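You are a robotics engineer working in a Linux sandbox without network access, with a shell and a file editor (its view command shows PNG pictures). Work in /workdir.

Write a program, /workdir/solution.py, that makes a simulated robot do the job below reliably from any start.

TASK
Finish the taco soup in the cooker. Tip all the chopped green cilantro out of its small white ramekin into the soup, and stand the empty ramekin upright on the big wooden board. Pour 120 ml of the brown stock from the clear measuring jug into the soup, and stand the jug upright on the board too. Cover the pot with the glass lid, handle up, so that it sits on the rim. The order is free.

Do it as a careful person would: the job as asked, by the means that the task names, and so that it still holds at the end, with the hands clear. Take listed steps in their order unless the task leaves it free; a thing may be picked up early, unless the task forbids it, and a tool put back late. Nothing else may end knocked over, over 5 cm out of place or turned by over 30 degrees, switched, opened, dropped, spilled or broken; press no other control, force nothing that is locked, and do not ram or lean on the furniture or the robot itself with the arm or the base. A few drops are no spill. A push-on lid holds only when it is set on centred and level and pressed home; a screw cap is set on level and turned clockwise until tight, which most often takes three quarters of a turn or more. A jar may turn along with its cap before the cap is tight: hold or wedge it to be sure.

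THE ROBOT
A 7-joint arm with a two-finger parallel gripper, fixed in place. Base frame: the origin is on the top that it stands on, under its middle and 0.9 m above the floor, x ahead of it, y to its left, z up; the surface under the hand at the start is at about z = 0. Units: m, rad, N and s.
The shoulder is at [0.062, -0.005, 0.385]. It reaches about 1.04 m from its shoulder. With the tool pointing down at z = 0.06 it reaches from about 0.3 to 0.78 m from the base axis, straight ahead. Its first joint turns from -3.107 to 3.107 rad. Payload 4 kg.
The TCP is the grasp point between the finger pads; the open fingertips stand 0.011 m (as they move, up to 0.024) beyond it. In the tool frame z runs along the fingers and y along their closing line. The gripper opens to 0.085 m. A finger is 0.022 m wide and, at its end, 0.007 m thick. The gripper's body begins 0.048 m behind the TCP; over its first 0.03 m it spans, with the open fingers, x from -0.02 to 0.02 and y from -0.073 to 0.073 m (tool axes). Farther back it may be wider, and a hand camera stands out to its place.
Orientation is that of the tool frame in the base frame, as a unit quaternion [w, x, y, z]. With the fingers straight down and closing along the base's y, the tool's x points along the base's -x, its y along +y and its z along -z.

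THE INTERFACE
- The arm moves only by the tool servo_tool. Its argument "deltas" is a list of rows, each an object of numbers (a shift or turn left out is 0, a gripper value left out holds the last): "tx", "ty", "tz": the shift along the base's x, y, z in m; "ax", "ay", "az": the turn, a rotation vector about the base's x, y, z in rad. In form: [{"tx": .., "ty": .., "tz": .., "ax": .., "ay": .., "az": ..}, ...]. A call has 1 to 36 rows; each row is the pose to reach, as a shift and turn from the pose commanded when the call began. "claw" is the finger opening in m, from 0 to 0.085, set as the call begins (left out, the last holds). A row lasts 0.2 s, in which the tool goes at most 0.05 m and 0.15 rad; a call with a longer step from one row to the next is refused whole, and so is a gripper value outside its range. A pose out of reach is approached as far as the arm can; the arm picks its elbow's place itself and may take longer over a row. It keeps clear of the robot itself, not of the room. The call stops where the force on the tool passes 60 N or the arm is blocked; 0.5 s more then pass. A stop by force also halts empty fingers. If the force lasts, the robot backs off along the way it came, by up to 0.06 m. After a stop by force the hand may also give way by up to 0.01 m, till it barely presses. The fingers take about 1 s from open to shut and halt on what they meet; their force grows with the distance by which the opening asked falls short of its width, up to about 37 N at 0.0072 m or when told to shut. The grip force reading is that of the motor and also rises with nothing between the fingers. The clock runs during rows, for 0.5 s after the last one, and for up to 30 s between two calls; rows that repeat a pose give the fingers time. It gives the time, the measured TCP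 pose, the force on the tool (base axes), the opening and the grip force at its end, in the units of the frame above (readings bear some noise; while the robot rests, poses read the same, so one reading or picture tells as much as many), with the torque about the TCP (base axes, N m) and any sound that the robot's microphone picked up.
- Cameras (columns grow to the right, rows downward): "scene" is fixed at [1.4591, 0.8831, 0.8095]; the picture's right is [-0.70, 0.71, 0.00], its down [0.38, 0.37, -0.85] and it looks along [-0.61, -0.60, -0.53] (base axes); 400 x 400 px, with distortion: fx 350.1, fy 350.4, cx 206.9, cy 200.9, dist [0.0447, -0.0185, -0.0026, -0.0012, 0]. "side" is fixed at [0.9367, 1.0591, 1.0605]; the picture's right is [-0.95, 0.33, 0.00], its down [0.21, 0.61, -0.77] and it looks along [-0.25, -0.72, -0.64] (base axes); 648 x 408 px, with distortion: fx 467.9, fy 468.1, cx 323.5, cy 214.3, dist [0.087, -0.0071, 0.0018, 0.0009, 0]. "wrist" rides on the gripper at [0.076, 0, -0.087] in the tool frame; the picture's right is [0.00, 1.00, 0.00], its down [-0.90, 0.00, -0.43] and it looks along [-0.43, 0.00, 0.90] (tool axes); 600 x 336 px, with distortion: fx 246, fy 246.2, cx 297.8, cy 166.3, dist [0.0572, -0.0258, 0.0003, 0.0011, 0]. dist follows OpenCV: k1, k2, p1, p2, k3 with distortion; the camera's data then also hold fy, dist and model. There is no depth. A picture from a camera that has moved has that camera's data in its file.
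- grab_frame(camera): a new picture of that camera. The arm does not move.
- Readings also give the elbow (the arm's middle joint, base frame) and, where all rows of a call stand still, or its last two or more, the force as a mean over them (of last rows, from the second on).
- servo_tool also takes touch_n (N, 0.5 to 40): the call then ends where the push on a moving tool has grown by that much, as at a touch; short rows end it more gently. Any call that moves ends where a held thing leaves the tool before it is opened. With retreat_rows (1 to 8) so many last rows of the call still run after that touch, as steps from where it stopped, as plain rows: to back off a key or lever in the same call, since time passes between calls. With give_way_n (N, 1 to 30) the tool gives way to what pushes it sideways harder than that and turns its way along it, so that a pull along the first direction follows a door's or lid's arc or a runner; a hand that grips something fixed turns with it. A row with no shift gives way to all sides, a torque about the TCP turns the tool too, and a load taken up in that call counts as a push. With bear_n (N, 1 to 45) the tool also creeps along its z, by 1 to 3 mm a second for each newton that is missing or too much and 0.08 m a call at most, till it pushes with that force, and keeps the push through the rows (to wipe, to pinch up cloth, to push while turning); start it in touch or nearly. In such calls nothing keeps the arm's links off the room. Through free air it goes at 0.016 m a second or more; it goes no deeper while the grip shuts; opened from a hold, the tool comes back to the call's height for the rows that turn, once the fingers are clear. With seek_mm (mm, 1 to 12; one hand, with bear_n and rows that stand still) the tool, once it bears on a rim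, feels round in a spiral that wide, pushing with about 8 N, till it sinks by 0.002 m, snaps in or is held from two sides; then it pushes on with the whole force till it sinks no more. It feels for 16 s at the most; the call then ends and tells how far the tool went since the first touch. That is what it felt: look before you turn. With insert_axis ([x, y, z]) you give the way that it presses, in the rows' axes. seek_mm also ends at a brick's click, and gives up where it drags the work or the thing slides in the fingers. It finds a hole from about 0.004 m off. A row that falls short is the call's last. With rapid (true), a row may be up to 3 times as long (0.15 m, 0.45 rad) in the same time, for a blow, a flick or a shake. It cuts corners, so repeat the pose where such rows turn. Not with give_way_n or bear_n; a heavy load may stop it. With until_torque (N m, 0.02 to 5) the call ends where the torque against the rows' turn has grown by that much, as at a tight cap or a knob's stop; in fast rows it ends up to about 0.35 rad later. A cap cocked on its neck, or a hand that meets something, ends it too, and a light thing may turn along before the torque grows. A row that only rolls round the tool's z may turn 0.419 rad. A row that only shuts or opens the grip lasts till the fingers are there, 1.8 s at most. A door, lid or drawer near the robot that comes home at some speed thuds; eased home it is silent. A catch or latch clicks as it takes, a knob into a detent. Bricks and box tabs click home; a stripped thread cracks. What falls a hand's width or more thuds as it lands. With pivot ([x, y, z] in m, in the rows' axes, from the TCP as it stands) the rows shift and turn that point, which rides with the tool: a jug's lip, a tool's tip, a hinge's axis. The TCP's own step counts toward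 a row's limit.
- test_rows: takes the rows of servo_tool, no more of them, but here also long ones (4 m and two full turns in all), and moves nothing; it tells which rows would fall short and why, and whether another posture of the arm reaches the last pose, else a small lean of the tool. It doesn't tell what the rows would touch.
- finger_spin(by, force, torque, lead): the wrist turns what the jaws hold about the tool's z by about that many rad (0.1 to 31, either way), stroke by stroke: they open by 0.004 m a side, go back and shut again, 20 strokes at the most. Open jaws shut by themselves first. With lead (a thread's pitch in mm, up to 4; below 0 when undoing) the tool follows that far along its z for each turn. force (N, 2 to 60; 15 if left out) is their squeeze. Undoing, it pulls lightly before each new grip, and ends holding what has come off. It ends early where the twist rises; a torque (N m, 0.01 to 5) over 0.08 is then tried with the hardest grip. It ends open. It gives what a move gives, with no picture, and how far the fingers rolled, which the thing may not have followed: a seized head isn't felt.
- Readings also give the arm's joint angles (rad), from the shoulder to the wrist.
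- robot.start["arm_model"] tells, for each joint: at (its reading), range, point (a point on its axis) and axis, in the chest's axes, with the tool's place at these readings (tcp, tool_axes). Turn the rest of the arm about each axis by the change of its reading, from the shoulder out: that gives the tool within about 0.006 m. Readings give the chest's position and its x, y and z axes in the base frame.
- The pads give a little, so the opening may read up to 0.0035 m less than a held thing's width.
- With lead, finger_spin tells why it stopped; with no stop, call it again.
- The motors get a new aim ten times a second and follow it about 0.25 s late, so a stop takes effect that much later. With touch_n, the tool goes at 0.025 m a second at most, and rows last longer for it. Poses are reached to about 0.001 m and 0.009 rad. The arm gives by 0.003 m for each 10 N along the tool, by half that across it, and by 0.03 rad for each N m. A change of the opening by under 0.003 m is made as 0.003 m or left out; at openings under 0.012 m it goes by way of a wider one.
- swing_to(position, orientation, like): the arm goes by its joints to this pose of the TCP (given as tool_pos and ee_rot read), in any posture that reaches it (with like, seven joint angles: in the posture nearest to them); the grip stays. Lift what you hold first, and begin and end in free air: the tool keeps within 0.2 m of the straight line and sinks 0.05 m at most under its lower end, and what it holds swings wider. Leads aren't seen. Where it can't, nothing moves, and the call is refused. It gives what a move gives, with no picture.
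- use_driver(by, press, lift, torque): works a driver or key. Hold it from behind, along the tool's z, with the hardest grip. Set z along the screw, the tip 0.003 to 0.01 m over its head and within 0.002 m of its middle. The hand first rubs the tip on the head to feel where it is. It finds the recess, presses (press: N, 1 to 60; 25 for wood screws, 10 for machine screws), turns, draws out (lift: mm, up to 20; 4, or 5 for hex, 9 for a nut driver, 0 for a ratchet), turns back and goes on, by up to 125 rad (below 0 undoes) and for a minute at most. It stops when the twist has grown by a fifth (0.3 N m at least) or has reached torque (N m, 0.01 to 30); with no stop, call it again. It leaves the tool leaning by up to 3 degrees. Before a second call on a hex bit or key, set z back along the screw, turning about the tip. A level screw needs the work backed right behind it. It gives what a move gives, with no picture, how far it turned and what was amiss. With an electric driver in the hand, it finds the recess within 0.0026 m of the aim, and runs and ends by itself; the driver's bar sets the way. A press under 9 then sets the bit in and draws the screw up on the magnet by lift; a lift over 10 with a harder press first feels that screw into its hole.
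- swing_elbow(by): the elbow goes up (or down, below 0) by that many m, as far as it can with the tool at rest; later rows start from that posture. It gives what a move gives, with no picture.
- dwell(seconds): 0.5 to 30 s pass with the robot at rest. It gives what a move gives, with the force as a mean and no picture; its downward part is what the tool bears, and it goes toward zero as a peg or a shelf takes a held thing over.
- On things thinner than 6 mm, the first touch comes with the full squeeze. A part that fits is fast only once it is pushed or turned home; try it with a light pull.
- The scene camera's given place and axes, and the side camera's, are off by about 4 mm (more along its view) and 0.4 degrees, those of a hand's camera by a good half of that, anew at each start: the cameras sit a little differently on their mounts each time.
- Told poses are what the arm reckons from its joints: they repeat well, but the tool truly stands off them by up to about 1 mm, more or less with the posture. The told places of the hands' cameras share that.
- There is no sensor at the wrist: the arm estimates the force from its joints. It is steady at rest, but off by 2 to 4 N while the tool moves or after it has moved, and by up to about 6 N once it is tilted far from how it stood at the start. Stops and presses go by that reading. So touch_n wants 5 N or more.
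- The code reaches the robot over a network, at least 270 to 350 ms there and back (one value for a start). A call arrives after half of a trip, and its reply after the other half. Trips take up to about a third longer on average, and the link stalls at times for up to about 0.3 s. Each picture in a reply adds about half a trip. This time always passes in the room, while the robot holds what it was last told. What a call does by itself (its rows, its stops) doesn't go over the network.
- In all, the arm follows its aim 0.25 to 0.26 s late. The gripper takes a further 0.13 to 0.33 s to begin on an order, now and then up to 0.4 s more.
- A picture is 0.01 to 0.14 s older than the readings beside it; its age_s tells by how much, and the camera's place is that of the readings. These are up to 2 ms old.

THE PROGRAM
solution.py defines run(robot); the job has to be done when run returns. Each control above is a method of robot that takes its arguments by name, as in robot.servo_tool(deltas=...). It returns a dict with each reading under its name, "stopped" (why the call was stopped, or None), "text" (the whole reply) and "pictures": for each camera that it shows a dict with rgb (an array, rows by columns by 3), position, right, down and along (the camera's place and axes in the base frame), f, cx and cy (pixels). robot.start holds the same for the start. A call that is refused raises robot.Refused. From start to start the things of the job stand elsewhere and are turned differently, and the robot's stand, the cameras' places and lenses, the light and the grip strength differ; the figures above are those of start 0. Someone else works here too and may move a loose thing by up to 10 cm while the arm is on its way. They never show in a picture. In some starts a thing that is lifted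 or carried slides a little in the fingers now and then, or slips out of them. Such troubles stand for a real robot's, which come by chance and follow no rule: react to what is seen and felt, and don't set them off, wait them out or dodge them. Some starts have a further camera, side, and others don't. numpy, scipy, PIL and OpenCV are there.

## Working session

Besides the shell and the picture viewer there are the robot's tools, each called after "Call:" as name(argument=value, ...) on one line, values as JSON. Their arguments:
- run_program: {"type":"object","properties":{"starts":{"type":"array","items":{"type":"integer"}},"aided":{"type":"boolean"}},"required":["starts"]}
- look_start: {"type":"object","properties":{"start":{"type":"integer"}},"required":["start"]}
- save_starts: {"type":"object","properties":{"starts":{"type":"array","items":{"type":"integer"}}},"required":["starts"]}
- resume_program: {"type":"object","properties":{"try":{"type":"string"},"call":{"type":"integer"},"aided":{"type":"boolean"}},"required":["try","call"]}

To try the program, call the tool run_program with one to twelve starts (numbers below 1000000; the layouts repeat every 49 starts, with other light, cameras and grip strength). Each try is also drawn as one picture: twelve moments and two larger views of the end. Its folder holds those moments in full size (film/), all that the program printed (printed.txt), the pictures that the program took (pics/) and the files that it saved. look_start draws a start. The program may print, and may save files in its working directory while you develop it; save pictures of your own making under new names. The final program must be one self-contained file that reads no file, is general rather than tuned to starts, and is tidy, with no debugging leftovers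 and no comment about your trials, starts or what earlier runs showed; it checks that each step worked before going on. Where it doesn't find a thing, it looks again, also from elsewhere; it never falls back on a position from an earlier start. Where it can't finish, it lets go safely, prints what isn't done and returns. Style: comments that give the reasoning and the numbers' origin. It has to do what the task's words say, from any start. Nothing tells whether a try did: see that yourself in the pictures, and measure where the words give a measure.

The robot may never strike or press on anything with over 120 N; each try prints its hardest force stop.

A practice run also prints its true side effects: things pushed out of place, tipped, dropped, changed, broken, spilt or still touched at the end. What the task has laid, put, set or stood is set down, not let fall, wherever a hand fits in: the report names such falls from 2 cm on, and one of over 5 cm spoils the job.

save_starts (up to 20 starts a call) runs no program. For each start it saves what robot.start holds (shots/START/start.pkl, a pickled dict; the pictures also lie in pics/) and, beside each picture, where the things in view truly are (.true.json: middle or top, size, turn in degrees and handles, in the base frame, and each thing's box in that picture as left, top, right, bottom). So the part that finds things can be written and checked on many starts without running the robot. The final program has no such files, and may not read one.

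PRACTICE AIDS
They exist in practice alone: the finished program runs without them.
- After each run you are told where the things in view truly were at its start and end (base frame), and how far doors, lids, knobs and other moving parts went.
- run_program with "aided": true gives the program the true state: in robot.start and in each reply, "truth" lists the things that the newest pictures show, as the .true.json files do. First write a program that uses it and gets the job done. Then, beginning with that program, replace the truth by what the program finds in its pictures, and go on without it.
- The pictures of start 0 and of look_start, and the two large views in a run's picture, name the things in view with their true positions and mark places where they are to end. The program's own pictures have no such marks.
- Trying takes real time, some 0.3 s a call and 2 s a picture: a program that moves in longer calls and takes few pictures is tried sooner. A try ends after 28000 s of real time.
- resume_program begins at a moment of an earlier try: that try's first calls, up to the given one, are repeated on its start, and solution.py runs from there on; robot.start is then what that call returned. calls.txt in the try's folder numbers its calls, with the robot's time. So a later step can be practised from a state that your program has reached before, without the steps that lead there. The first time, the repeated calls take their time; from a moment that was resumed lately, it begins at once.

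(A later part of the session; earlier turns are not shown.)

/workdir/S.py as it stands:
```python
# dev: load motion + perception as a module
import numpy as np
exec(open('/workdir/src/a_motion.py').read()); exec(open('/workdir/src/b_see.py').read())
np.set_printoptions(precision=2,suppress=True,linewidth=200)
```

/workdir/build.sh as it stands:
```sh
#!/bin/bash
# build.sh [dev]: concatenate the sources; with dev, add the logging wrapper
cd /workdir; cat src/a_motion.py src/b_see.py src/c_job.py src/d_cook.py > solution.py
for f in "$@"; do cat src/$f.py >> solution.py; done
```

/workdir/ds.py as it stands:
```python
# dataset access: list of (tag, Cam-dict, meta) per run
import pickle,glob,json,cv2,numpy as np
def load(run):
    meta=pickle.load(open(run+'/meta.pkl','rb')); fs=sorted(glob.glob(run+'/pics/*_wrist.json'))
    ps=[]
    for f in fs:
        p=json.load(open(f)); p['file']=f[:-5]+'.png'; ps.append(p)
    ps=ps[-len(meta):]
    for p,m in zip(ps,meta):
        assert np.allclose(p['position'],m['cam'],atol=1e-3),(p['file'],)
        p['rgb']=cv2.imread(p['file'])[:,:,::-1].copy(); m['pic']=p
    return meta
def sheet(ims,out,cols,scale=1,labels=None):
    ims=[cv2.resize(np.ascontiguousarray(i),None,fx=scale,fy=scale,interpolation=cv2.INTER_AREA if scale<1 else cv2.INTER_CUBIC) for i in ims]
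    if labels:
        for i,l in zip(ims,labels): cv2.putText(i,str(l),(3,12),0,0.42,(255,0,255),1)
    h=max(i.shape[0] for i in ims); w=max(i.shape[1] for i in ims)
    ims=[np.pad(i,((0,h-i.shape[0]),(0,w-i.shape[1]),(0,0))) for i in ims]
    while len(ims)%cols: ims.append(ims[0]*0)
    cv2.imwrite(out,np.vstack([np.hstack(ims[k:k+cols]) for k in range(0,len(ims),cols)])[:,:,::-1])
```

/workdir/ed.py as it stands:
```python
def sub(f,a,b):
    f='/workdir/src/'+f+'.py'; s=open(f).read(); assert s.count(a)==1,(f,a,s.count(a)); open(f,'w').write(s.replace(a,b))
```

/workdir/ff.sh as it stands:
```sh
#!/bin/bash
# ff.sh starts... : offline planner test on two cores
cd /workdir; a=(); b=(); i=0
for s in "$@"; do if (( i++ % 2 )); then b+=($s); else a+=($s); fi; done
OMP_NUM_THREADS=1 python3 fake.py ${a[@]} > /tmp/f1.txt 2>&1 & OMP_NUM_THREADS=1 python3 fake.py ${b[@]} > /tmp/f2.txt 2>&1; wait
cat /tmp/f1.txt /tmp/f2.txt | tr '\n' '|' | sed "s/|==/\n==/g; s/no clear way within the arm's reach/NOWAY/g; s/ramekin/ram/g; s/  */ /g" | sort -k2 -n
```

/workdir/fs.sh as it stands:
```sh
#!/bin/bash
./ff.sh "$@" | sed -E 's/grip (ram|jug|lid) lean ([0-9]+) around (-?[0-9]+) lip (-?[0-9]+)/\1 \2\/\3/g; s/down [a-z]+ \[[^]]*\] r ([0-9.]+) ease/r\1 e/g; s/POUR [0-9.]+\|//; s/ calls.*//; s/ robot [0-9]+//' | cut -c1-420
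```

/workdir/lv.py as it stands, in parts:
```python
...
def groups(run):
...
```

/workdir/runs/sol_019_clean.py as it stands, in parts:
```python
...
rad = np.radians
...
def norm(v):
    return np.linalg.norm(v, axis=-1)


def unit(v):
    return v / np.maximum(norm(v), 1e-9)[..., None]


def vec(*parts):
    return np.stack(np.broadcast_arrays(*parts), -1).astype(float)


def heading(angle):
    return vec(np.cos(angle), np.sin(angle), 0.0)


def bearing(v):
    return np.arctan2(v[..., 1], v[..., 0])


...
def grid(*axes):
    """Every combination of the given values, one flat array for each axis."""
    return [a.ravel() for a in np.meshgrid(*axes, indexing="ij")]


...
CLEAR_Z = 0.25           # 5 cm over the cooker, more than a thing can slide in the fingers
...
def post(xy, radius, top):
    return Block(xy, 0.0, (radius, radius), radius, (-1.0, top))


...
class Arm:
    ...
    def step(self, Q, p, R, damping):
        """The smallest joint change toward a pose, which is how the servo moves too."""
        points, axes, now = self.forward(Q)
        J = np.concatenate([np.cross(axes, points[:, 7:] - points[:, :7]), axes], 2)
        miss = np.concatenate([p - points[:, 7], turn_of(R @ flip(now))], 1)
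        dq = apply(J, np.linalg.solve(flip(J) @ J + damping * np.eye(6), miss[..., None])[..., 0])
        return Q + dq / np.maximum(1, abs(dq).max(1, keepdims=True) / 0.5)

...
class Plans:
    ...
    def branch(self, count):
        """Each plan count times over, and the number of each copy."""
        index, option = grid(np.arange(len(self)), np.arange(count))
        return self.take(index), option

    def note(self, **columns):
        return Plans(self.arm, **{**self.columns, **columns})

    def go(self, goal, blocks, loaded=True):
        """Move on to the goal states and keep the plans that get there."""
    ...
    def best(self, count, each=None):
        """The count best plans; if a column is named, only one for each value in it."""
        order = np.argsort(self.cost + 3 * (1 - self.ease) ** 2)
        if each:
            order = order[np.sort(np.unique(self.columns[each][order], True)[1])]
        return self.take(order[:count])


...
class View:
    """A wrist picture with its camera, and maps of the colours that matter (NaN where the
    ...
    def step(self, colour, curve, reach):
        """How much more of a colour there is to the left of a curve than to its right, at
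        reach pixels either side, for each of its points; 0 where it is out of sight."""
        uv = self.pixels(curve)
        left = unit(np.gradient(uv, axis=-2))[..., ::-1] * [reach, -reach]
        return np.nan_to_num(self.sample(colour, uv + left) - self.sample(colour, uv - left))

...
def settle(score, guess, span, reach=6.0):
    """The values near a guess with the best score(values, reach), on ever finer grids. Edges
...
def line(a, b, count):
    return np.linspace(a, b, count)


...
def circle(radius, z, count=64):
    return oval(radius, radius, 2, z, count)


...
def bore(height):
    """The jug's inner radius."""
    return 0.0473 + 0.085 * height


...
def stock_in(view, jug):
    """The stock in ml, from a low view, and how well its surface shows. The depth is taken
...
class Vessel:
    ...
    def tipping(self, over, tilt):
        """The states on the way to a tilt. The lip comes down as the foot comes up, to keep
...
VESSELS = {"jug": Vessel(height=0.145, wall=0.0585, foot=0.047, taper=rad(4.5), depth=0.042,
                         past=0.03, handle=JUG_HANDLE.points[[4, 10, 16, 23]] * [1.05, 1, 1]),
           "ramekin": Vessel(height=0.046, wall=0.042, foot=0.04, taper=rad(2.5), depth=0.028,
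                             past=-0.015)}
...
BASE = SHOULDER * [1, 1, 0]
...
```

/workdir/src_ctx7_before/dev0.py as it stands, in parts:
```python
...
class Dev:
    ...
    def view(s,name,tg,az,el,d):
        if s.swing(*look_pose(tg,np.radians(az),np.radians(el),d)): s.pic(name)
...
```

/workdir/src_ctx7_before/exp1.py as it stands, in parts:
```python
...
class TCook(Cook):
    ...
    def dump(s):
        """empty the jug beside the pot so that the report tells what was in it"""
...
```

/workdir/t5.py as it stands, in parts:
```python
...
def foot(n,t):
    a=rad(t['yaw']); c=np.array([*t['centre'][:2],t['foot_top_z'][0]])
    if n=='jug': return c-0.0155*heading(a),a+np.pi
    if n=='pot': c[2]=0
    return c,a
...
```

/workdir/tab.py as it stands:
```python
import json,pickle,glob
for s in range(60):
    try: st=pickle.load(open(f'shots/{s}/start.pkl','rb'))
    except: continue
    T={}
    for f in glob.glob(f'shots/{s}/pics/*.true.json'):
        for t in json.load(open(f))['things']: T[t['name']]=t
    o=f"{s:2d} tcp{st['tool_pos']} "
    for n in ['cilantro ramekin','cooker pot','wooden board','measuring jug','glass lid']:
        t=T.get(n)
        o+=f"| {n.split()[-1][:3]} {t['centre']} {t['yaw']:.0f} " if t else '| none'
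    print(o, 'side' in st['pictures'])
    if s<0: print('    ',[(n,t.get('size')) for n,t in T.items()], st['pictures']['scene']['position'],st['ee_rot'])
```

View /workdir/v/lv_2015.png

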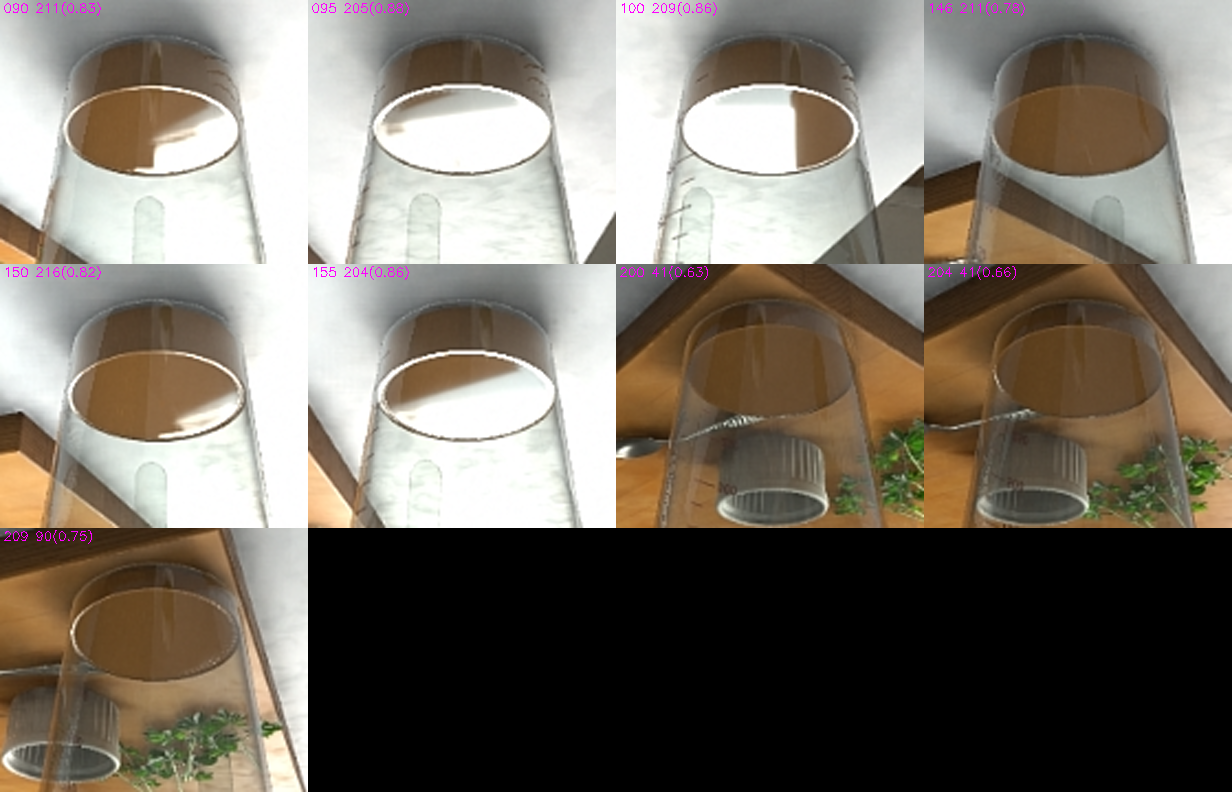

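View /workdir/v/lv_2038.png

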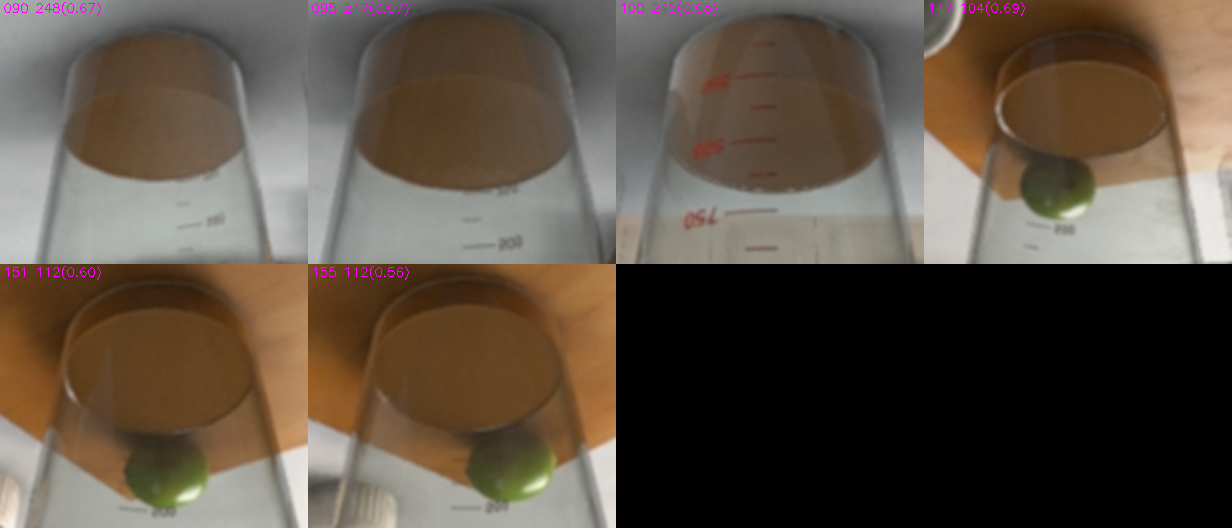

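```bash
cd /workdir; cat L.py | head -40; cat > t48.py <<'EOF'
import sys,pickle
from lv import *
def parts(view, jug):
    around = circle(1.0, 0.0, 96).reshape(-1, 4, 3)
    def surface(tries, reach):
        x, y, z = tries.T[:, :, None, None]
        P = vec(x, y, jug.foot[2] + z) + bore(z)[..., None] * around
        steps = np.hypot(*[view.step(colour, P, reach).mean(-1) for colour in ("grey", "warm")])
        return (steps / (steps + 0.05)).mean(1)
    depths = np.arange(0.008, 0.056, 0.001)
    tries = vec(*grid(*jug.foot[:2, None] + [-0.003, 0, 0.003], depths))
    (x, y, top), shown = settle(surface, tries[np.argmax(surface(tries, 1.5))], 0.002, 1.5)
    z = np.arange(-0.006, min(0.013, top - 0.005), 0.0001)
    near = bore(0) * heading(bearing(view.eye - jug.foot) + np.linspace(-0.8, 0.8, 60))
    steps = view.step("warm", near + vec(x, y, jug.foot[2] + z)[:, None], 1.5).mean(1)
    d=unit((view.eye-jug.foot)[:2]); off=(np.array([x,y])-jug.foot[:2])@d
    return top,z[steps.argmax()],off,steps.max()
if __name__=='__main__':
  for run in sys.argv[1:]:
    mount,G=groups(run); txt=[]
    for jug,ps in G:
        r=[]
        for p in ps:
            v=View(p,*mount); ml,sh=stock_in(v,jug); top,low,off,st=parts(v,jug)
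            r.append('%.0f[%.1f %.1f o%.0f]'%(ml,top*1e3,low*1e3,off*1e3))
        txt.append(('B ' if jug.foot[2] else 'C ')+' '.join(r))
    print(run.split('start')[-1],' | '.join(txt))
EOF
python3 t48.py runs/019_start*
```

```text
import ds,pickle,os
from S import *
RUN={s:f'runs/014_start{s}' for s in (1,3,5,7,10,14,17,21,25,0,2,20)}
VREM={1:240,3:226,5:279,7:188,10:231,14:209,17:118,21:208,25:262,2:191}
def jug_of(t):
    a=rad(t['yaw']); c=np.array([*t['centre'][:2],0.032 if t['foot_top_z'][0]>0.02 else 0])
    return Thing(c-0.0155*heading(a),a+np.pi)
def sets(run):
    M=ds.load(run); f=run+'/mount.pkl'
    if not os.path.exists(f): pickle.dump(calibrate([m['pic'] for m in M[:5]]),open(f,'wb'))
    mount=pickle.load(open(f,'rb')); out=[]
    for i,m in enumerate(M):
        if m['tag']=='lev62':
            g={M[j]['tag']:M[j] for j in range(i-1,min(i+3,len(M))) if j==i-1 or M[j]['tag'].startswith('lev')}
            out.append((jug_of(m['truth']['jug']),g))
    return M,mount,out
2013 C 239[34.3 0.9 o-2] 239[34.4 0.9 o-2] 239[34.9 1.5 o-1] | B 110[21.2 6.7 o3] 114[20.9 5.8 o2] 112[18.2 3.2 o-2]
2015 C 211[27.5 -3.0 o-6] 205[29.5 0.4 o-2] 209[26.7 -3.5 o-6] | C 211[32.6 3.1 o1] 216[32.5 2.3 o0] 204[26.9 -2.5 o-6] | B 41[17.3 12.2 o3] 41[16.6 11.6 o2] 90[18.6 6.8 o5]
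2018 C 283[42.2 3.8 o-1] 285[41.2 2.2 o-0] 288[41.9 2.7 o-0] | B 162[30.5 9.7 o3] 162[30.6 9.8 o4] 167[28.0 6.0 o1]
2020 C 278[41.0 3.1 o-3] 285[41.3 2.4 o-4] 284[40.9 2.0 o-4] | B 154[26.3 6.1 o2] 155[26.7 6.4 o3] 157[22.0 0.8 o-2]
2021 C 250[37.8 3.5 o-2] 247[36.7 2.5 o-2] 247[36.2 2.0 o-0] | B 122[23.7 7.8 o2] 127[23.2 6.5 o1] 125[22.0 5.4 o1]
2022 C 297[42.4 1.9 o1] 296[42.3 1.9 o1] 298[41.6 0.7 o-0] | C 294[41.3 1.0 o-2] 293[37.2 -4.2 o-8] 288[38.0 -2.3 o-6] | B 171[30.5 8.4 o4] 170[27.7 5.3 o1] 176[28.2 5.0 o0]
2027 C 297[42.0 1.3 o-3] 294[41.6 1.4 o-3] 297[42.2 1.5 o-1] | B 171[27.1 4.4 o-1] 170[27.0 4.6 o-1] 171[27.3 4.7 o-1]
2028 C 263[36.7 0.1 o1] 258[33.3 -3.3 o-3] 255[34.9 -0.8 o-1] | B 142[25.9 7.3 o4] 140[22.0 3.3 o-1] 143[22.5 3.5 o-0]
2031 C 282[39.5 0.5 o-0] 283[40.5 1.7 o-0] 282[40.6 1.9 o0] | B 169[27.8 5.6 o5] 170[28.4 6.0 o5] 162[25.4 3.9 o2]
2038 C 248[35.5 1.0 o2] 247[36.2 1.9 o2] 245[36.5 2.7 o-0] | B 104[18.4 4.6 o3] 112[18.1 3.1 o2] 112[18.6 3.6 o3]
2041 C 223[33.5 2.5 o1] 223[33.3 2.1 o0] 228[34.7 3.0 o0] | B 104[19.1 5.3 o5] 106[19.8 5.7 o5] 113[18.4 3.3 o-0]
2050 C 257[38.0 2.6 o1] 257[37.8 2.3 o1] 256[37.7 2.3 o1] | C 255[37.6 2.4 o0] 261[38.3 2.3 o1] 247[32.4 -2.7 o-5] 257[38.6 3.4 o2] 253[37.9 3.0 o0] | B 134[23.5 5.7 o-1] 132[22.9 5.5 o1] 134[24.2 6.6 o0]
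```

```bash
cd /workdir; cat > t49.py <<'EOF'
import sys,pickle
from lv import *
def parts(view, jug):
    around = circle(1.0, 0.0, 96).reshape(-1, 4, 3)
    def surface(tries, reach):
        x, y, z = tries.T[:, :, None, None]
        P = vec(x, y, jug.foot[2] + z) + bore(z)[..., None] * around
        steps = np.hypot(*[view.step(colour, P, reach).mean(-1) for colour in ("grey", "warm")])
        return (steps / (steps + 0.05)).mean(1)
    depths = np.arange(0.008, 0.056, 0.001)
    tries = vec(*grid(*jug.foot[:2, None] + [-0.003, 0, 0.003], depths))
    (x, y, top), shown = settle(surface, tries[np.argmax(surface(tries, 1.5))], 0.002, 1.5)
    z = np.arange(-0.008, 0.016, 0.0001)
    near = bore(0) * heading(bearing(view.eye - jug.foot) + np.linspace(-0.8, 0.8, 60))
    prof={c:view.step(c, near + vec(x, y, jug.foot[2] + z)[:, None], 1.5).mean(1) for c in ('warm','grey')}
    d=unit((view.eye-jug.foot)[:2]); off=(np.array([x,y])-jug.foot[:2])@d
    return dict(top=top,off=off,z=z,prof=prof,shown=shown,h=view.eye[2]-jug.foot[2],dist=norm((view.eye-jug.foot)[:2]),board=jug.foot[2]>0,ml=stock_in(view,jug)[0])
D=[]
for run in sorted(glob.glob('runs/01[589]_start*')):
    try: mount,G=groups(run)
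    except Exception as e: print(run,e); continue
    for k,(jug,ps) in enumerate(G):
        for p in ps: D.append(dict(parts(View(p,*mount),jug),run=run,k=k,n=p['n']))
pickle.dump(D,open('lev.pkl','wb')); print(len(D))
EOF
python3 t49.py; cat > t50.py <<'EOF'
import pickle,numpy as np,cv2
D=pickle.load(open('lev.pkl','rb'))
for b in (False,True):
    r=[]
    for d in D:
        if d['board']!=b: continue
        m=(d['z']>=-0.006)&(d['z']<min(0.013,d['top']-0.005)); low=d['z'][m][d['prof']['warm'][m].argmax()]
        r.append((low-d['off']*d['h']/(d['dist']-0.047))*1e3)
    r=np.array(r); print(b,len(r),np.percentile(r,[0,2,10,50,90,98,100]).round(1))
B=[d for d in D if d['board']]
W,H=160,70; im=np.full((H*((len(B)+7)//8),W*8,3),255,np.uint8)
for i,d in enumerate(B):
    x0,y0=(i%8)*W,(i//8)*H; pr=d['off']*d['h']/(d['dist']-0.047)
    X=lambda z:x0+((z-pr+0.006)/0.02*W)
    for c,col in (('warm',(0,0,255)),('grey',(255,120,0))):
        p=d['prof'][c]; pts=np.stack([X(d['z']),y0+H/2-np.clip(p/0.12,-1,1)*H/2],1); pts=pts[(pts[:,0]>x0)&(pts[:,0]<x0+W)]
        cv2.polylines(im,[np.int32(pts)],False,col)
    cv2.line(im,(x0,y0+H//2),(x0+W,y0+H//2),(200,200,200)); cv2.line(im,(int(X(pr+0.0035)),y0),(int(X(pr+0.0035)),y0+H),(0,180,0)); cv2.rectangle(im,(x0,y0),(x0+W,y0+H),(0,0,0))
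    cv2.putText(im,'%s %.0f'%(d['run'].split('start')[1],d['ml']),(x0+2,y0+10),0,0.35,(0,0,0))
cv2.imwrite('v/prof.png',im); print(im.shape)
EOF
python3 t50.py
```

```text
287
False 136 [-2.5 -1.4 -0.   2.2  4.4  5.8  7. ]
True 151 [-1.1  0.7  1.6  4.6  6.9 15.4 20.4]
(1330, 1280, 3)
```

View /workdir/v/prof.png

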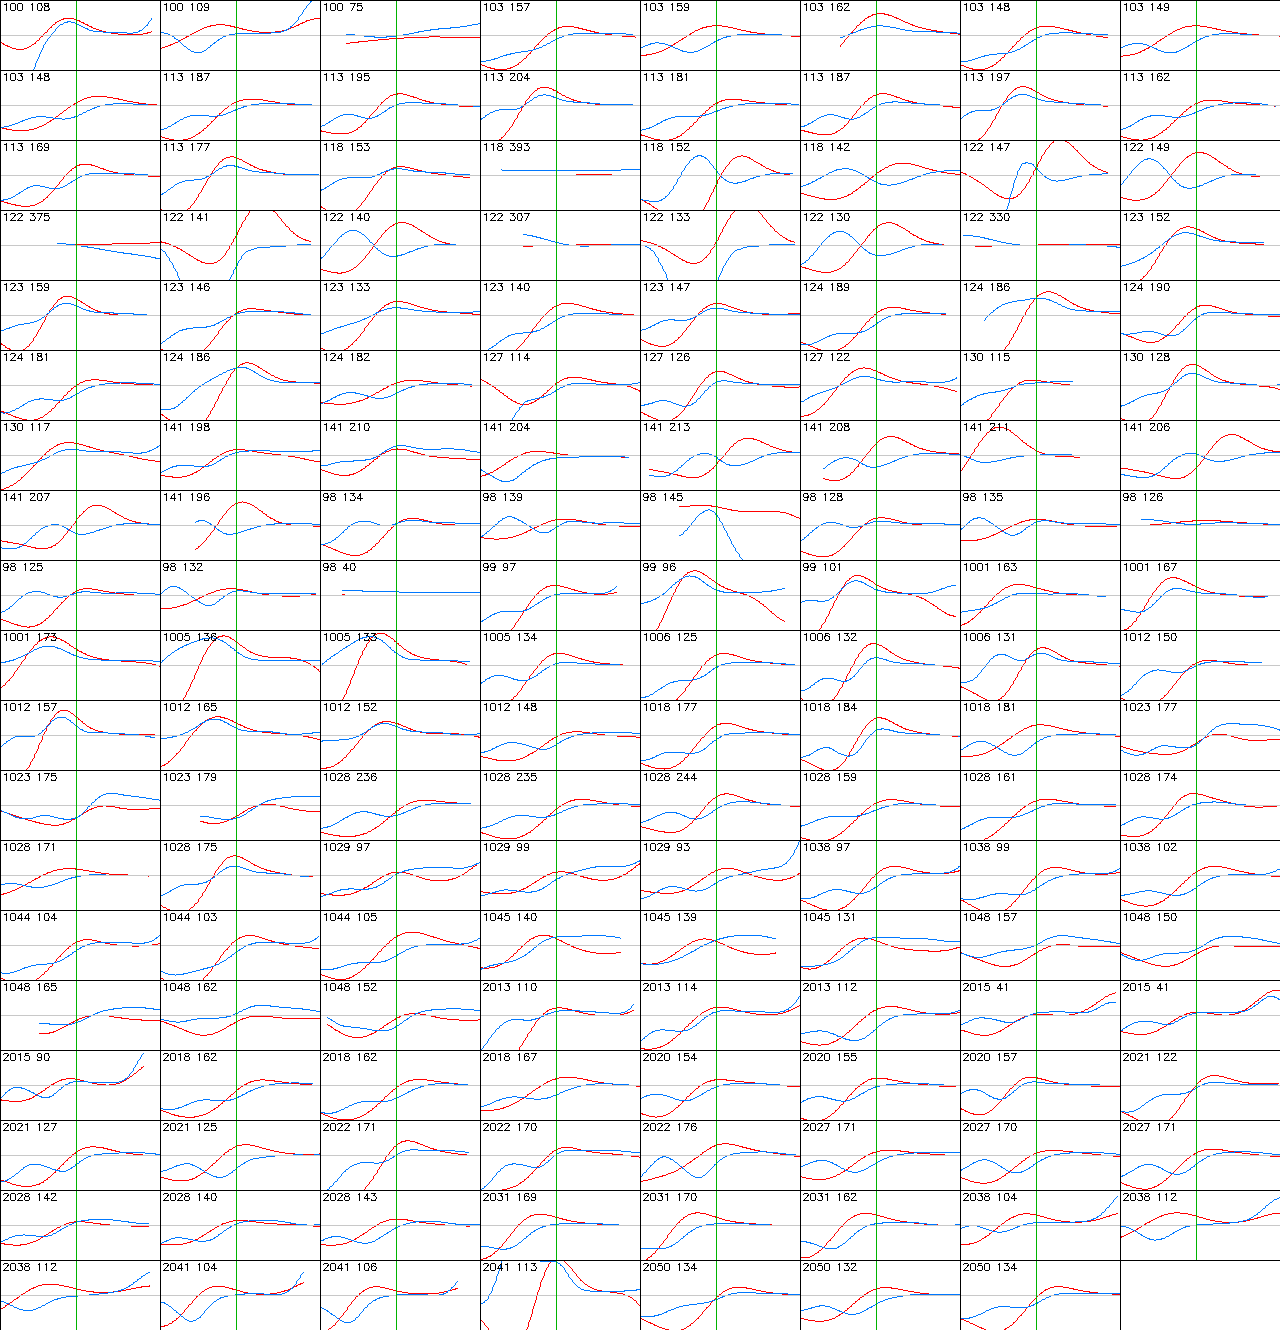

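```bash
cd /workdir; python3 - <<'EOF'
from ed import sub
sub('b_see','''    z = np.arange(-0.006, min(0.013, top - 0.005), 0.0001)
    near = bore(0) * heading(bearing(view.eye - jug.foot) + np.linspace(-0.8, 0.8, 60))
    steps = view.step("warm", near + vec(x, y, jug.foot[2] + z)[:, None], 1.5).mean(1)
    low, height = z[steps.argmax()], view.eye[2] - jug.foot[2]
''','''    # The lower edge is a peak within 5 mm of the jug's 3 mm floor. A surface that was fitted
    # nearer along the line of sight has both of them higher by that line's slope.
    back = view.eye - jug.foot
    height, nearer = back[2], ([x, y] - jug.foot[:2]) @ unit(back[:2])
    z = 0.0035 + nearer * height / (norm(back[:2]) - bore(0)) + np.linspace(-0.006, 0.006, 121)
    near = bore(0) * heading(bearing(back) + np.linspace(-0.8, 0.8, 60))
    steps = view.step("warm", near + vec(x, y, jug.foot[2] + z)[:, None], 1.5).mean(1)
    peaks = np.flatnonzero((steps == ndimage.maximum_filter1d(steps, 21))[10:-10]) + 10
    if not len(peaks):
        return 0.0, 0.0
    low = z[peaks[steps[peaks].argmax()]]
''')
EOF
python3 lv.py runs/01[589]_start* 2>&1 | sed -E 's/\(0\.([0-9])[0-9]\)/.\1/g'; grep -H POUR runs/018*/log.txt | sed 's/runs.018_start//; s/.log.txt:POUR//' | tr '\n' ';'
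```

```text
start100 C 211.8 216.8 217.7 | C 220.6 218.7 238.8 | B 108.6 109.6 76.4
start103 C 264.5 260.6 263.7 | B 157.6 159.5 162.7 | B 148.6 149.5 149.5
start113 C 274.7 278.6 273.7 | B 188.6 195.6 204.5 | B 180.6 187.6 196.5 | B 161.6 170.6 177.5
start118 C 262.6 262.8 | B 153.6 0.0 | B 152.6 141.5
start122 C 241.8 245.8 | C 249.7 243.8 253.7 | B 147.6 148.6 0.0 | B 141.6 139.5 0.0 | B 133.6 130.5 0.0
start123 C 255.5 257.7 259.5 | B 151.5 159.4 145.6 | B 132.5 140.6 147.5
start124 C 291.6 289.6 291.7 | B 189.6 186.6 191.7 | B 181.6 186.6 182.5
start127 C 241.7 242.6 240.7 | B 114.8 126.6 122.5
start130 C 231.6 231.6 224.7 | B 115.5 127.6 117.5
start141 C 282.8 | C 287.7 284.6 280.8 | B 198.5 210.5 204.7 | B 213.5 208.6 211.7 | B 206.5 207.5 196.8
start98 C 243.7 239.7 234.8 | C 238.7 232.8 242.7 | B 134.6 139.6 145.7 | B 128.6 135.6 126.5 | B 125.6 132.6 132.4
start99 C 214.6 214.6 218.7 | B 97.5 96.5 101.5
start1001 C 288.5 286.6 289.6 | B 163.5 167.5 173.5
start1005 C 260.6 258.6 258.6 | B 137.6 132.6 134.5
start1006 C 251.7 250.6 253.7 | B 125.7 132.7 131.5
start1012 C 274.7 275.7 277.6 | B 150.6 157.5 165.8 152.5 149.7
start1018 C 300.6 298.6 298.6 | B 177.7 184.7 180.6
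start1023 C 287.8 | C 294.7 289.7 292.7 | B 177.6 175.6 179.6
start1028 C 295.7 297.7 301.5 | B 236.6 234.6 245.6 | B 159.5 160.6 174.6 170.5 174.5
start1029 C 220.7 218.7 217.7 | C 216.7 214.8 208.8 | B 97.6 99.6 94.7
start1038 C 216.6 220.6 221.7 | B 98.6 99.6 102.5
start1044 C 219.7 222.7 220.7 | B 104.6 103.6 106.6
start1045 C 258.6 254.7 254.7 | C 253.7 256.7 273.7 253.7 0.0 | B 140.5 140.5 131.6
start1048 C 283.7 288.7 276.8 | B 157.6 150.6 165.6 162.5 152.8
start2013 C 239.6 240.7 240.7 | B 110.6 115.6 112.5
start2015 C 211.8 204.8 209.8 | C 211.7 216.8 204.8 | B 83.6 84.6 90.7
start2018 C 282.6 285.7 288.6 | B 162.6 162.6 167.5
start2020 C 277.6 285.6 284.6 | B 154.6 156.6 157.8
start2021 C 250.7 247.7 247.7 | B 122.6 126.6 125.6
start2022 C 296.7 296.7 297.7 | C 294.7 293.8 287.8 | B 171.6 170.7 176.6
start2027 C 296.6 294.6 297.6 | B 171.8 169.6 171.6
start2028 C 263.7 258.8 255.8 | B 142.6 141.6 142.7
start2031 C 282.6 283.7 282.7 | B 169.6 172.6 164.6
start2038 C 248.6 247.6 245.6 | B 104.6 112.6 113.5
start2041 C 222.6 223.6 228.6 | B 104.6 105.6 112.6
start2050 C 256.7 257.7 255.7 | C 256.7 260.7 247.8 258.6 254.7 | B 134.5 132.6 135.6
1001 74.9;1005 76.7;1006 77.2;1012 75.7;1018 74.2;1023 74.7;1028 74.4;1028 74.4;1029 79.5;1038 79.3;1044 79.2;1045 77.0;1048 75.2;
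```

```bash
cd /workdir; cat > src/spill.py <<'EOF'

Plain2=Cook
class Cook(Plain2):
    def add_cilantro(s): return True
    def cover_pot(s): return True
    def check_pot(s): pass
    def plan_tip(self, plans, name, tilt):
        vessel, pot = VESSELS[name], self.things["pot"].foot
        at = self.things["jug"].foot
        if at[2] == 0: self.at = BASE + unit(at - BASE) * np.clip(norm(at - BASE), 0.42, 0.6)
        blocks = self.blocks(name) + [post(pot, 0.42, 0.18)]
        plans, option = plans.best(900).branch(15)
        twist = rad(30) * (option - 7)
        yaw = plans.state[:, 3] + twist
        over = vec(*(self.at + 0.0 * heading(yaw)).T[:2], CLEAR_Z + vessel.height, yaw, 0.0)
        plans = plans.note(over=over, cost=plans.cost + 0.08 * abs(twist)).go(over, blocks)
        plans = plans.note(upright=plans.Q)
        for k in range(6):
            plans = plans.go(vessel.tipping(plans.over, tilt)[k], blocks)
        return plans.note(Q=plans.upright, state=plans.over)
EOF
./build.sh dev spill; timeout 550 ./fs.sh 29 6 9 11 18 22 32 1 2 7 25 26 31 34 40 44 | cut -c1-200; python3 tab.py 2>/dev/null | head -52 | cut -c1-150
```

```text
== 1|Poured about 120 ml of stock, by the level in the jug|jug 5/180|r0.61 e 0.99| cpu 6.7 worst 0.29
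== 2|Poured about 120 ml of stock, by the level in the jug|DRAW jug|jug 30/133|jug 30/178|r0.91 e 1.00| cpu 6.9 worst 0.37
== 6|Poured about 120 ml of stock, by the level in the jug|DRAW jug|jug 30/93|jug 30/-178|r0.90 e 0.78| cpu 7.4 worst 0.38
== 7|Poured about 120 ml of stock, by the level in the jug|jug 5/180|r0.61 e 0.91| cpu 5.2 worst 0.30
== 9|Poured about 120 ml of stock, by the level in the jug|jug 5/180|r0.62 e 0.96| cpu 6.2 worst 0.28
== 11|Poured about 120 ml of stock, by the level in the jug|jug 5/180|r0.61 e 0.94| cpu 6.0 worst 0.29
== 18|Poured about 120 ml of stock, by the level in the jug|jug 5/180|r0.61 e 1.00| cpu 6.9 worst 0.29
== 22|Poured about 120 ml of stock, by the level in the jug|jug 5/180|r0.62 e 1.00| cpu 6.5 worst 0.38
== 25|Poured about 120 ml of stock, by the level in the jug|jug 13/-179|r0.51 e 0.92| cpu 5.3 worst 0.25
== 26|Poured about 120 ml of stock, by the level in the jug|jug 13/179|r0.65 e 0.91| cpu 5.5 worst 0.24
== 29|Poured about 120 ml of stock, by the level in the jug|jug 5/180|r0.62 e 0.97| cpu 5.7 worst 0.31
== 31|Poured about 120 ml of stock, by the level in the jug|jug 13/179|r0.65 e 0.86| cpu 5.4 worst 0.31
== 32|Poured about 120 ml of stock, by the level in the jug|jug 13/-179|r0.53 e 0.74| cpu 5.1 worst 0.19
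== 34|Poured about 120 ml of stock, by the level in the jug|jug 5/180|r0.62 e 0.96| cpu 6.0 worst 0.30
== 40|Poured about 120 ml of stock, by the level in the jug|DRAW jug|jug 42/131|jug 22/178|r0.93 e 0.90| cpu 6.7 worst 0.43
== 44|Poured about 120 ml of stock, by the level in the jug|jug 5/-180|r0.47 e 0.97| cpu 6.4 worst 0.10
 0 tcp[0.3835, 0.198, 0.5522] | ram [0.588, 0.103, 0.023] 140 | pot [0.55, -0.15, 0.14] 180 | boa [1.027, -0.044, 0.016] -177 | jug [0.902, 0.358, 0.0
 1 tcp[0.2475, 0.3878, 0.4399] | ram [0.769, 0.263, 0.023] 20 | pot [0.6, 0.5, 0.14] 0 | boa [0.123, 0.393, 0.016] 3 | jug [0.533, -0.038, 0.073] -124
 2 tcp[0.3638, -0.2812, 0.5201] | ram [0.619, 0.123, 0.023] 95 | pot [0.55, -0.15, 0.14] 180 | boa [1.027, -0.044, 0.016] -177 | jug [0.875, 0.362, 0.
 3 tcp[0.3605, 0.1082, 0.5084] | ram [0.539, 0.241, 0.023] -32 | pot [0.6, 0.5, 0.14] 0 | boa [0.123, 0.393, 0.016] 3 | jug [0.329, -0.064, 0.073] 86 
 4 tcp[0.448, 0.0781, 0.496] | ram [0.6, 0.111, 0.023] 52 | pot [0.55, -0.15, 0.14] 180 | boa [1.027, -0.044, 0.016] -177 | jug [0.801, 0.379, 0.073] 
 5 tcp[0.2451, 0.285, 0.4905] | ram [0.582, 0.189, 0.023] 80 | pot [0.55, 0.5, 0.14] 0 | boa [0.073, 0.393, 0.016] 3 | jug [0.541, -0.054, 0.073] -12 
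 6 tcp[0.3277, 0.2687, 0.5353] | ram [0.507, 0.134, 0.023] 155 | pot [0.55, -0.15, 0.14] 180 | boa [1.027, -0.044, 0.016] -177 | jug [0.886, 0.345, 0.
 7 tcp[0.2335, 0.3739, 0.4746] | ram [0.477, 0.174, 0.023] -61 | pot [0.5, 0.5, 0.14] 0 | boa [0.023, 0.393, 0.016] 3 | jug [0.335, -0.082, 0.073] -17
 8 tcp[0.185, 0.3273, 0.5005] | ram [0.714, 0.246, 0.023] -119 | pot [0.6, 0.5, 0.14] 0 | boa [0.123, 0.393, 0.016] 3 | jug [0.588, -0.035, 0.073] -16
 9 tcp[0.3754, -0.0263, 0.561] | ram [0.514, 0.19, 0.023] -107 | pot [0.6, 0.5, 0.14] 0 | boa [0.123, 0.393, 0.016] 3 | jug [0.512, 0.018, 0.073] -153
10 tcp[0.2197, 0.305, 0.5328] | ram [0.682, 0.238, 0.023] 172 | pot [0.6, 0.5, 0.14] 0 | boa [0.123, 0.393, 0.016] 3 | jug [0.646, -0.03, 0.073] 78 | 
11 tcp[0.3572, 0.1193, 0.5218] | ram [0.6, 0.207, 0.023] 39 | pot [0.6, 0.5, 0.14] 0 | boa [0.123, 0.393, 0.016] 3 | jug [0.392, 0.026, 0.073] -118 | 
12 tcp[0.4745, 0.1766, 0.4651] | ram [0.6, 0.115, 0.023] -25 | pot [0.55, -0.15, 0.14] -180 | boa [1.027, -0.043, 0.016] -177 | jug [0.794, 0.312, 0.0
13 tcp[0.3454, -0.1499, 0.5345] | ram [0.506, 0.159, 0.023] -127 | pot [0.55, -0.15, 0.14] 180 | boa [1.027, -0.044, 0.016] -177 | jug [0.926, 0.335, 
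14 tcp[0.1846, 0.4285, 0.4398] | ram [0.609, 0.195, 0.023] 48 | pot [0.55, 0.5, 0.14] 0 | boa [0.073, 0.393, 0.016] 3 | jug [0.495, -0.024, 0.073] -15
15 tcp[0.2459, 0.2849, 0.5565] | ram [0.603, 0.174, 0.023] -87 | pot [0.65, 0.5, 0.14] 0 | boa [0.173, 0.393, 0.016] 3 | jug [0.464, -0.062, 0.073] 11
16 tcp[0.3761, -0.0152, 0.4993] | ram [0.501, 0.097, 0.023] -168 | pot [0.55, -0.15, 0.14] 180 | boa [1.027, -0.044, 0.016] -177 | jug [0.872, 0.37, 0
17 tcp[0.1953, 0.3218, 0.4908] | ram [0.601, 0.257, 0.023] 157 | pot [0.6, 0.5, 0.14] 0 | boa [0.123, 0.393, 0.016] 3 | jug [0.547, 0.029, 0.073] -60 
18 tcp[0.232, 0.2958, 0.509] | ram [0.552, 0.173, 0.023] 24 | pot [0.5, 0.5, 0.14] 0 | boa [0.023, 0.393, 0.016] 3 | jug [0.521, -0.008, 0.073] 66 | l
19 tcp[0.2855, 0.3099, 0.4937] | ram [0.463, 0.109, 0.023] -141 | pot [0.55, -0.15, 0.14] 180 | boa [1.027, -0.044, 0.016] -177 | jug [0.698, 0.301, 0
20 tcp[0.3082, -0.2159, 0.5287] | ram [0.638, 0.152, 0.023] -130 | pot [0.55, -0.15, 0.14] 180 | boa [1.027, -0.044, 0.016] -177 | jug [0.778, 0.39, 0
21 tcp[0.3764, 0.1965, 0.4629] | ram [0.759, 0.243, 0.023] -93 | pot [0.6, 0.5, 0.14] 0 | boa [0.123, 0.393, 0.016] 3 | jug [0.398, -0.03, 0.073] 43 |
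22 tcp[0.4408, 0.131, 0.481] | ram [0.653, 0.251, 0.023] 18 | pot [0.6, 0.5, 0.14] 0 | boa [0.123, 0.393, 0.016] 3 | jug [0.544, 0.004, 0.073] 144 | l
23 tcp[0.3723, -0.0548, 0.5456] | ram [0.608, 0.168, 0.023] 85 | pot [0.5, 0.5, 0.14] 0 | boa [0.023, 0.393, 0.016] 3 | jug [0.324, -0.027, 0.073] 142
24 tcp[0.4064, -0.154, 0.4726] | ram [0.328, 0.078, 0.023] -5 | pot [0.55, -0.15, 0.14] -180 | boa [1.027, -0.043, 0.016] -177 | jug [0.908, 0.359, 0.
25 tcp[0.4229, 0.1262, 0.5137] | ram [0.53, -0.22, 0.023] -131 | pot [0.707, 0.0, 0.14] -45 | boa [0.294, 0.262, 0.016] -42 | jug [0.155, -0.261, 0.07
26 tcp[0.3447, -0.1495, 0.561] | ram [0.262, -0.779, 0.023] 85 | pot [0.5, -0.6, 0.14] -90 | boa [0.393, -0.123, 0.016] -87 | jug [-0.001, -0.251, 0.0
27 tcp[0.3643, -0.0931, 0.5608] | ram [0.782, 0.241, 0.023] 117 | pot [0.65, 0.5, 0.14] 0 | boa [0.173, 0.393, 0.016] 3 | jug [0.522, -0.043, 0.073] -
28 tcp[0.3727, 0.0557, 0.5486] | ram [0.457, 0.238, 0.023] -159 | pot [0.55, 0.5, 0.14] 0 | boa [0.073, 0.393, 0.016] 3 | jug [0.34, 0.038, 0.073] -20
29 tcp[0.376, -0.0106, 0.5031] | ram [0.402, -0.082, 0.023] 33 | pot [0.636, 0.071, 0.14] -45 | boa [0.224, 0.333, 0.016] -42 | jug [0.256, -0.224, 0.
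30 tcp[0.3679, 0.0828, 0.5178] | ram [0.508, 0.125, 0.023] 1 | pot [0.55, -0.15, 0.14] 180 | boa [1.027, -0.044, 0.016] -177 | jug [0.818, 0.354, 0.07
31 tcp[0.2755, -0.2564, 0.4916] | ram [0.554, -0.272, 0.023] 4 | pot [0.778, -0.07, 0.14] -45 | boa [0.365, 0.191, 0.016] -42 | jug [0.183, -0.21, 0.0
32 tcp[0.3718, 0.2706, 0.5114] | ram [0.753, 0.225, 0.023] -99 | pot [0.7, 0.5, 0.14] 0 | boa [0.223, 0.393, 0.016] 3 | jug [0.312, 0.044, 0.073] 15 |
33 tcp[0.4398, 0.1368, 0.4849] | ram [0.357, 0.101, 0.023] 24 | pot [0.55, -0.15, 0.14] 180 | boa [1.027, -0.044, 0.016] -177 | jug [0.923, 0.319, 0.0
34 tcp[0.3872, 0.2479, 0.4753] | ram [0.406, -0.165, 0.023] -36 | pot [0.636, 0.071, 0.14] -45 | boa [0.224, 0.333, 0.016] -42 | jug [0.209, -0.273, 0
35 tcp[0.3633, 0.2814, 0.4859] | ram [0.474, 0.096, 0.023] 33 | pot [0.55, -0.15, 0.14] 180 | boa [1.027, -0.044, 0.016] -177 | jug [0.756, 0.382, 0.0
36 tcp[0.2096, 0.3122, 0.5234] | ram [0.558, 0.236, 0.023] -53 | pot [0.55, 0.5, 0.14] 0 | boa [0.073, 0.393, 0.016] 3 | jug [0.401, 0.03, 0.073] 72 |
37 tcp[0.3726, 0.0494, 0.5134] | ram [0.528, 0.191, 0.023] -30 | pot [0.55, -0.15, 0.14] 180 | boa [1.027, -0.044, 0.016] -177 | jug [0.727, 0.4, 0.07
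38 tcp[0.3929, 0.1662, 0.5299] | ram [0.552, 0.211, 0.023] -176 | pot [0.55, 0.5, 0.14] 0 | boa [0.073, 0.393, 0.016] 3 | jug [0.571, 0.025, 0.073] 16
39 tcp[0.3675, 0.2764, 0.5183] | ram [0.549, 0.185, 0.023] -59 | pot [0.55, 0.5, 0.14] 0 | boa [0.073, 0.393, 0.016] 3 | jug [0.325, 0.002, 0.073] -12
40 tcp[0.3541, -0.2934, 0.4932] | ram [0.417, 0.111, 0.023] 85 | pot [0.55, -0.15, 0.14] 180 | boa [1.027, -0.044, 0.016] -177 | jug [0.895, 0.312, 0.
41 tcp[0.3737, -0.2279, 0.4697] | ram [0.361, 0.101, 0.023] 153 | pot [0.55, -0.15, 0.14] -180 | boa [1.027, -0.043, 0.016] -177 | jug [0.932, 0.321, 
42 tcp[0.36, 0.1107, 0.5295] | ram [0.515, 0.186, 0.023] -33 | pot [0.5, 0.5, 0.14] 0 | boa [0.023, 0.393, 0.016] 3 | jug [0.444, -0.033, 0.073] 146 |
43 tcp[0.3373, 0.1668, 0.5584] | ram [0.516, 0.171, 0.023] 105 | pot [0.55, -0.15, 0.14] 180 | boa [1.027, -0.044, 0.016] -177 | jug [0.901, 0.331, 0.
44 tcp[0.2024, 0.3171, 0.5199] | ram [0.729, 0.237, 0.023] -106 | pot [0.55, 0.5, 0.14] 0 | boa [0.073, 0.393, 0.016] 3 | jug [0.504, -0.035, 0.073] -
45 tcp[0.3763, -0.0118, 0.509] | ram [0.519, 0.135, 0.023] 6 | pot [0.55, -0.15, 0.14] 180 | boa [1.027, -0.044, 0.016] -177 | jug [0.792, 0.394, 0.07
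46 tcp[0.3761, 0.0203, 0.4624] | ram [0.564, 0.119, 0.023] 163 | pot [0.55, -0.15, 0.14] 180 | boa [1.027, -0.044, 0.016] -177 | jug [0.913, 0.343, 0.
47 tcp[0.3605, 0.1071, 0.5582] | ram [0.595, -0.259, 0.023] 114 | pot [0.778, -0.07, 0.14] -45 | boa [0.365, 0.191, 0.016] -42 | jug [0.126, -0.251, 0
48 tcp[0.3614, 0.3413, 0.4644] | ram [0.544, 0.194, 0.023] -92 | pot [0.65, 0.5, 0.14] 0 | boa [0.173, 0.393, 0.016] 3 | jug [0.356, -0.075, 0.073] -1
49 tcp[0.3464, -0.1458, 0.5595] | ram [0.588, 0.103, 0.023] 140 | pot [0.55, -0.15, 0.14] -180 | boa [1.027, -0.043, 0.016] -177 | jug [0.902, 0.358, 
50 tcp[0.3585, 0.1147, 0.5436] | ram [0.769, 0.263, 0.023] 20 | pot [0.6, 0.5, 0.14] 0 | boa [0.123, 0.393, 0.016] 3 | jug [0.533, -0.038, 0.073] -124
51 tcp[0.2843, 0.3089, 0.4732] | ram [0.619, 0.123, 0.023] 95 | pot [0.55, -0.15, 0.14] 180 | boa [1.027, -0.044, 0.016] -177 | jug [0.875, 0.362, 0.0
```

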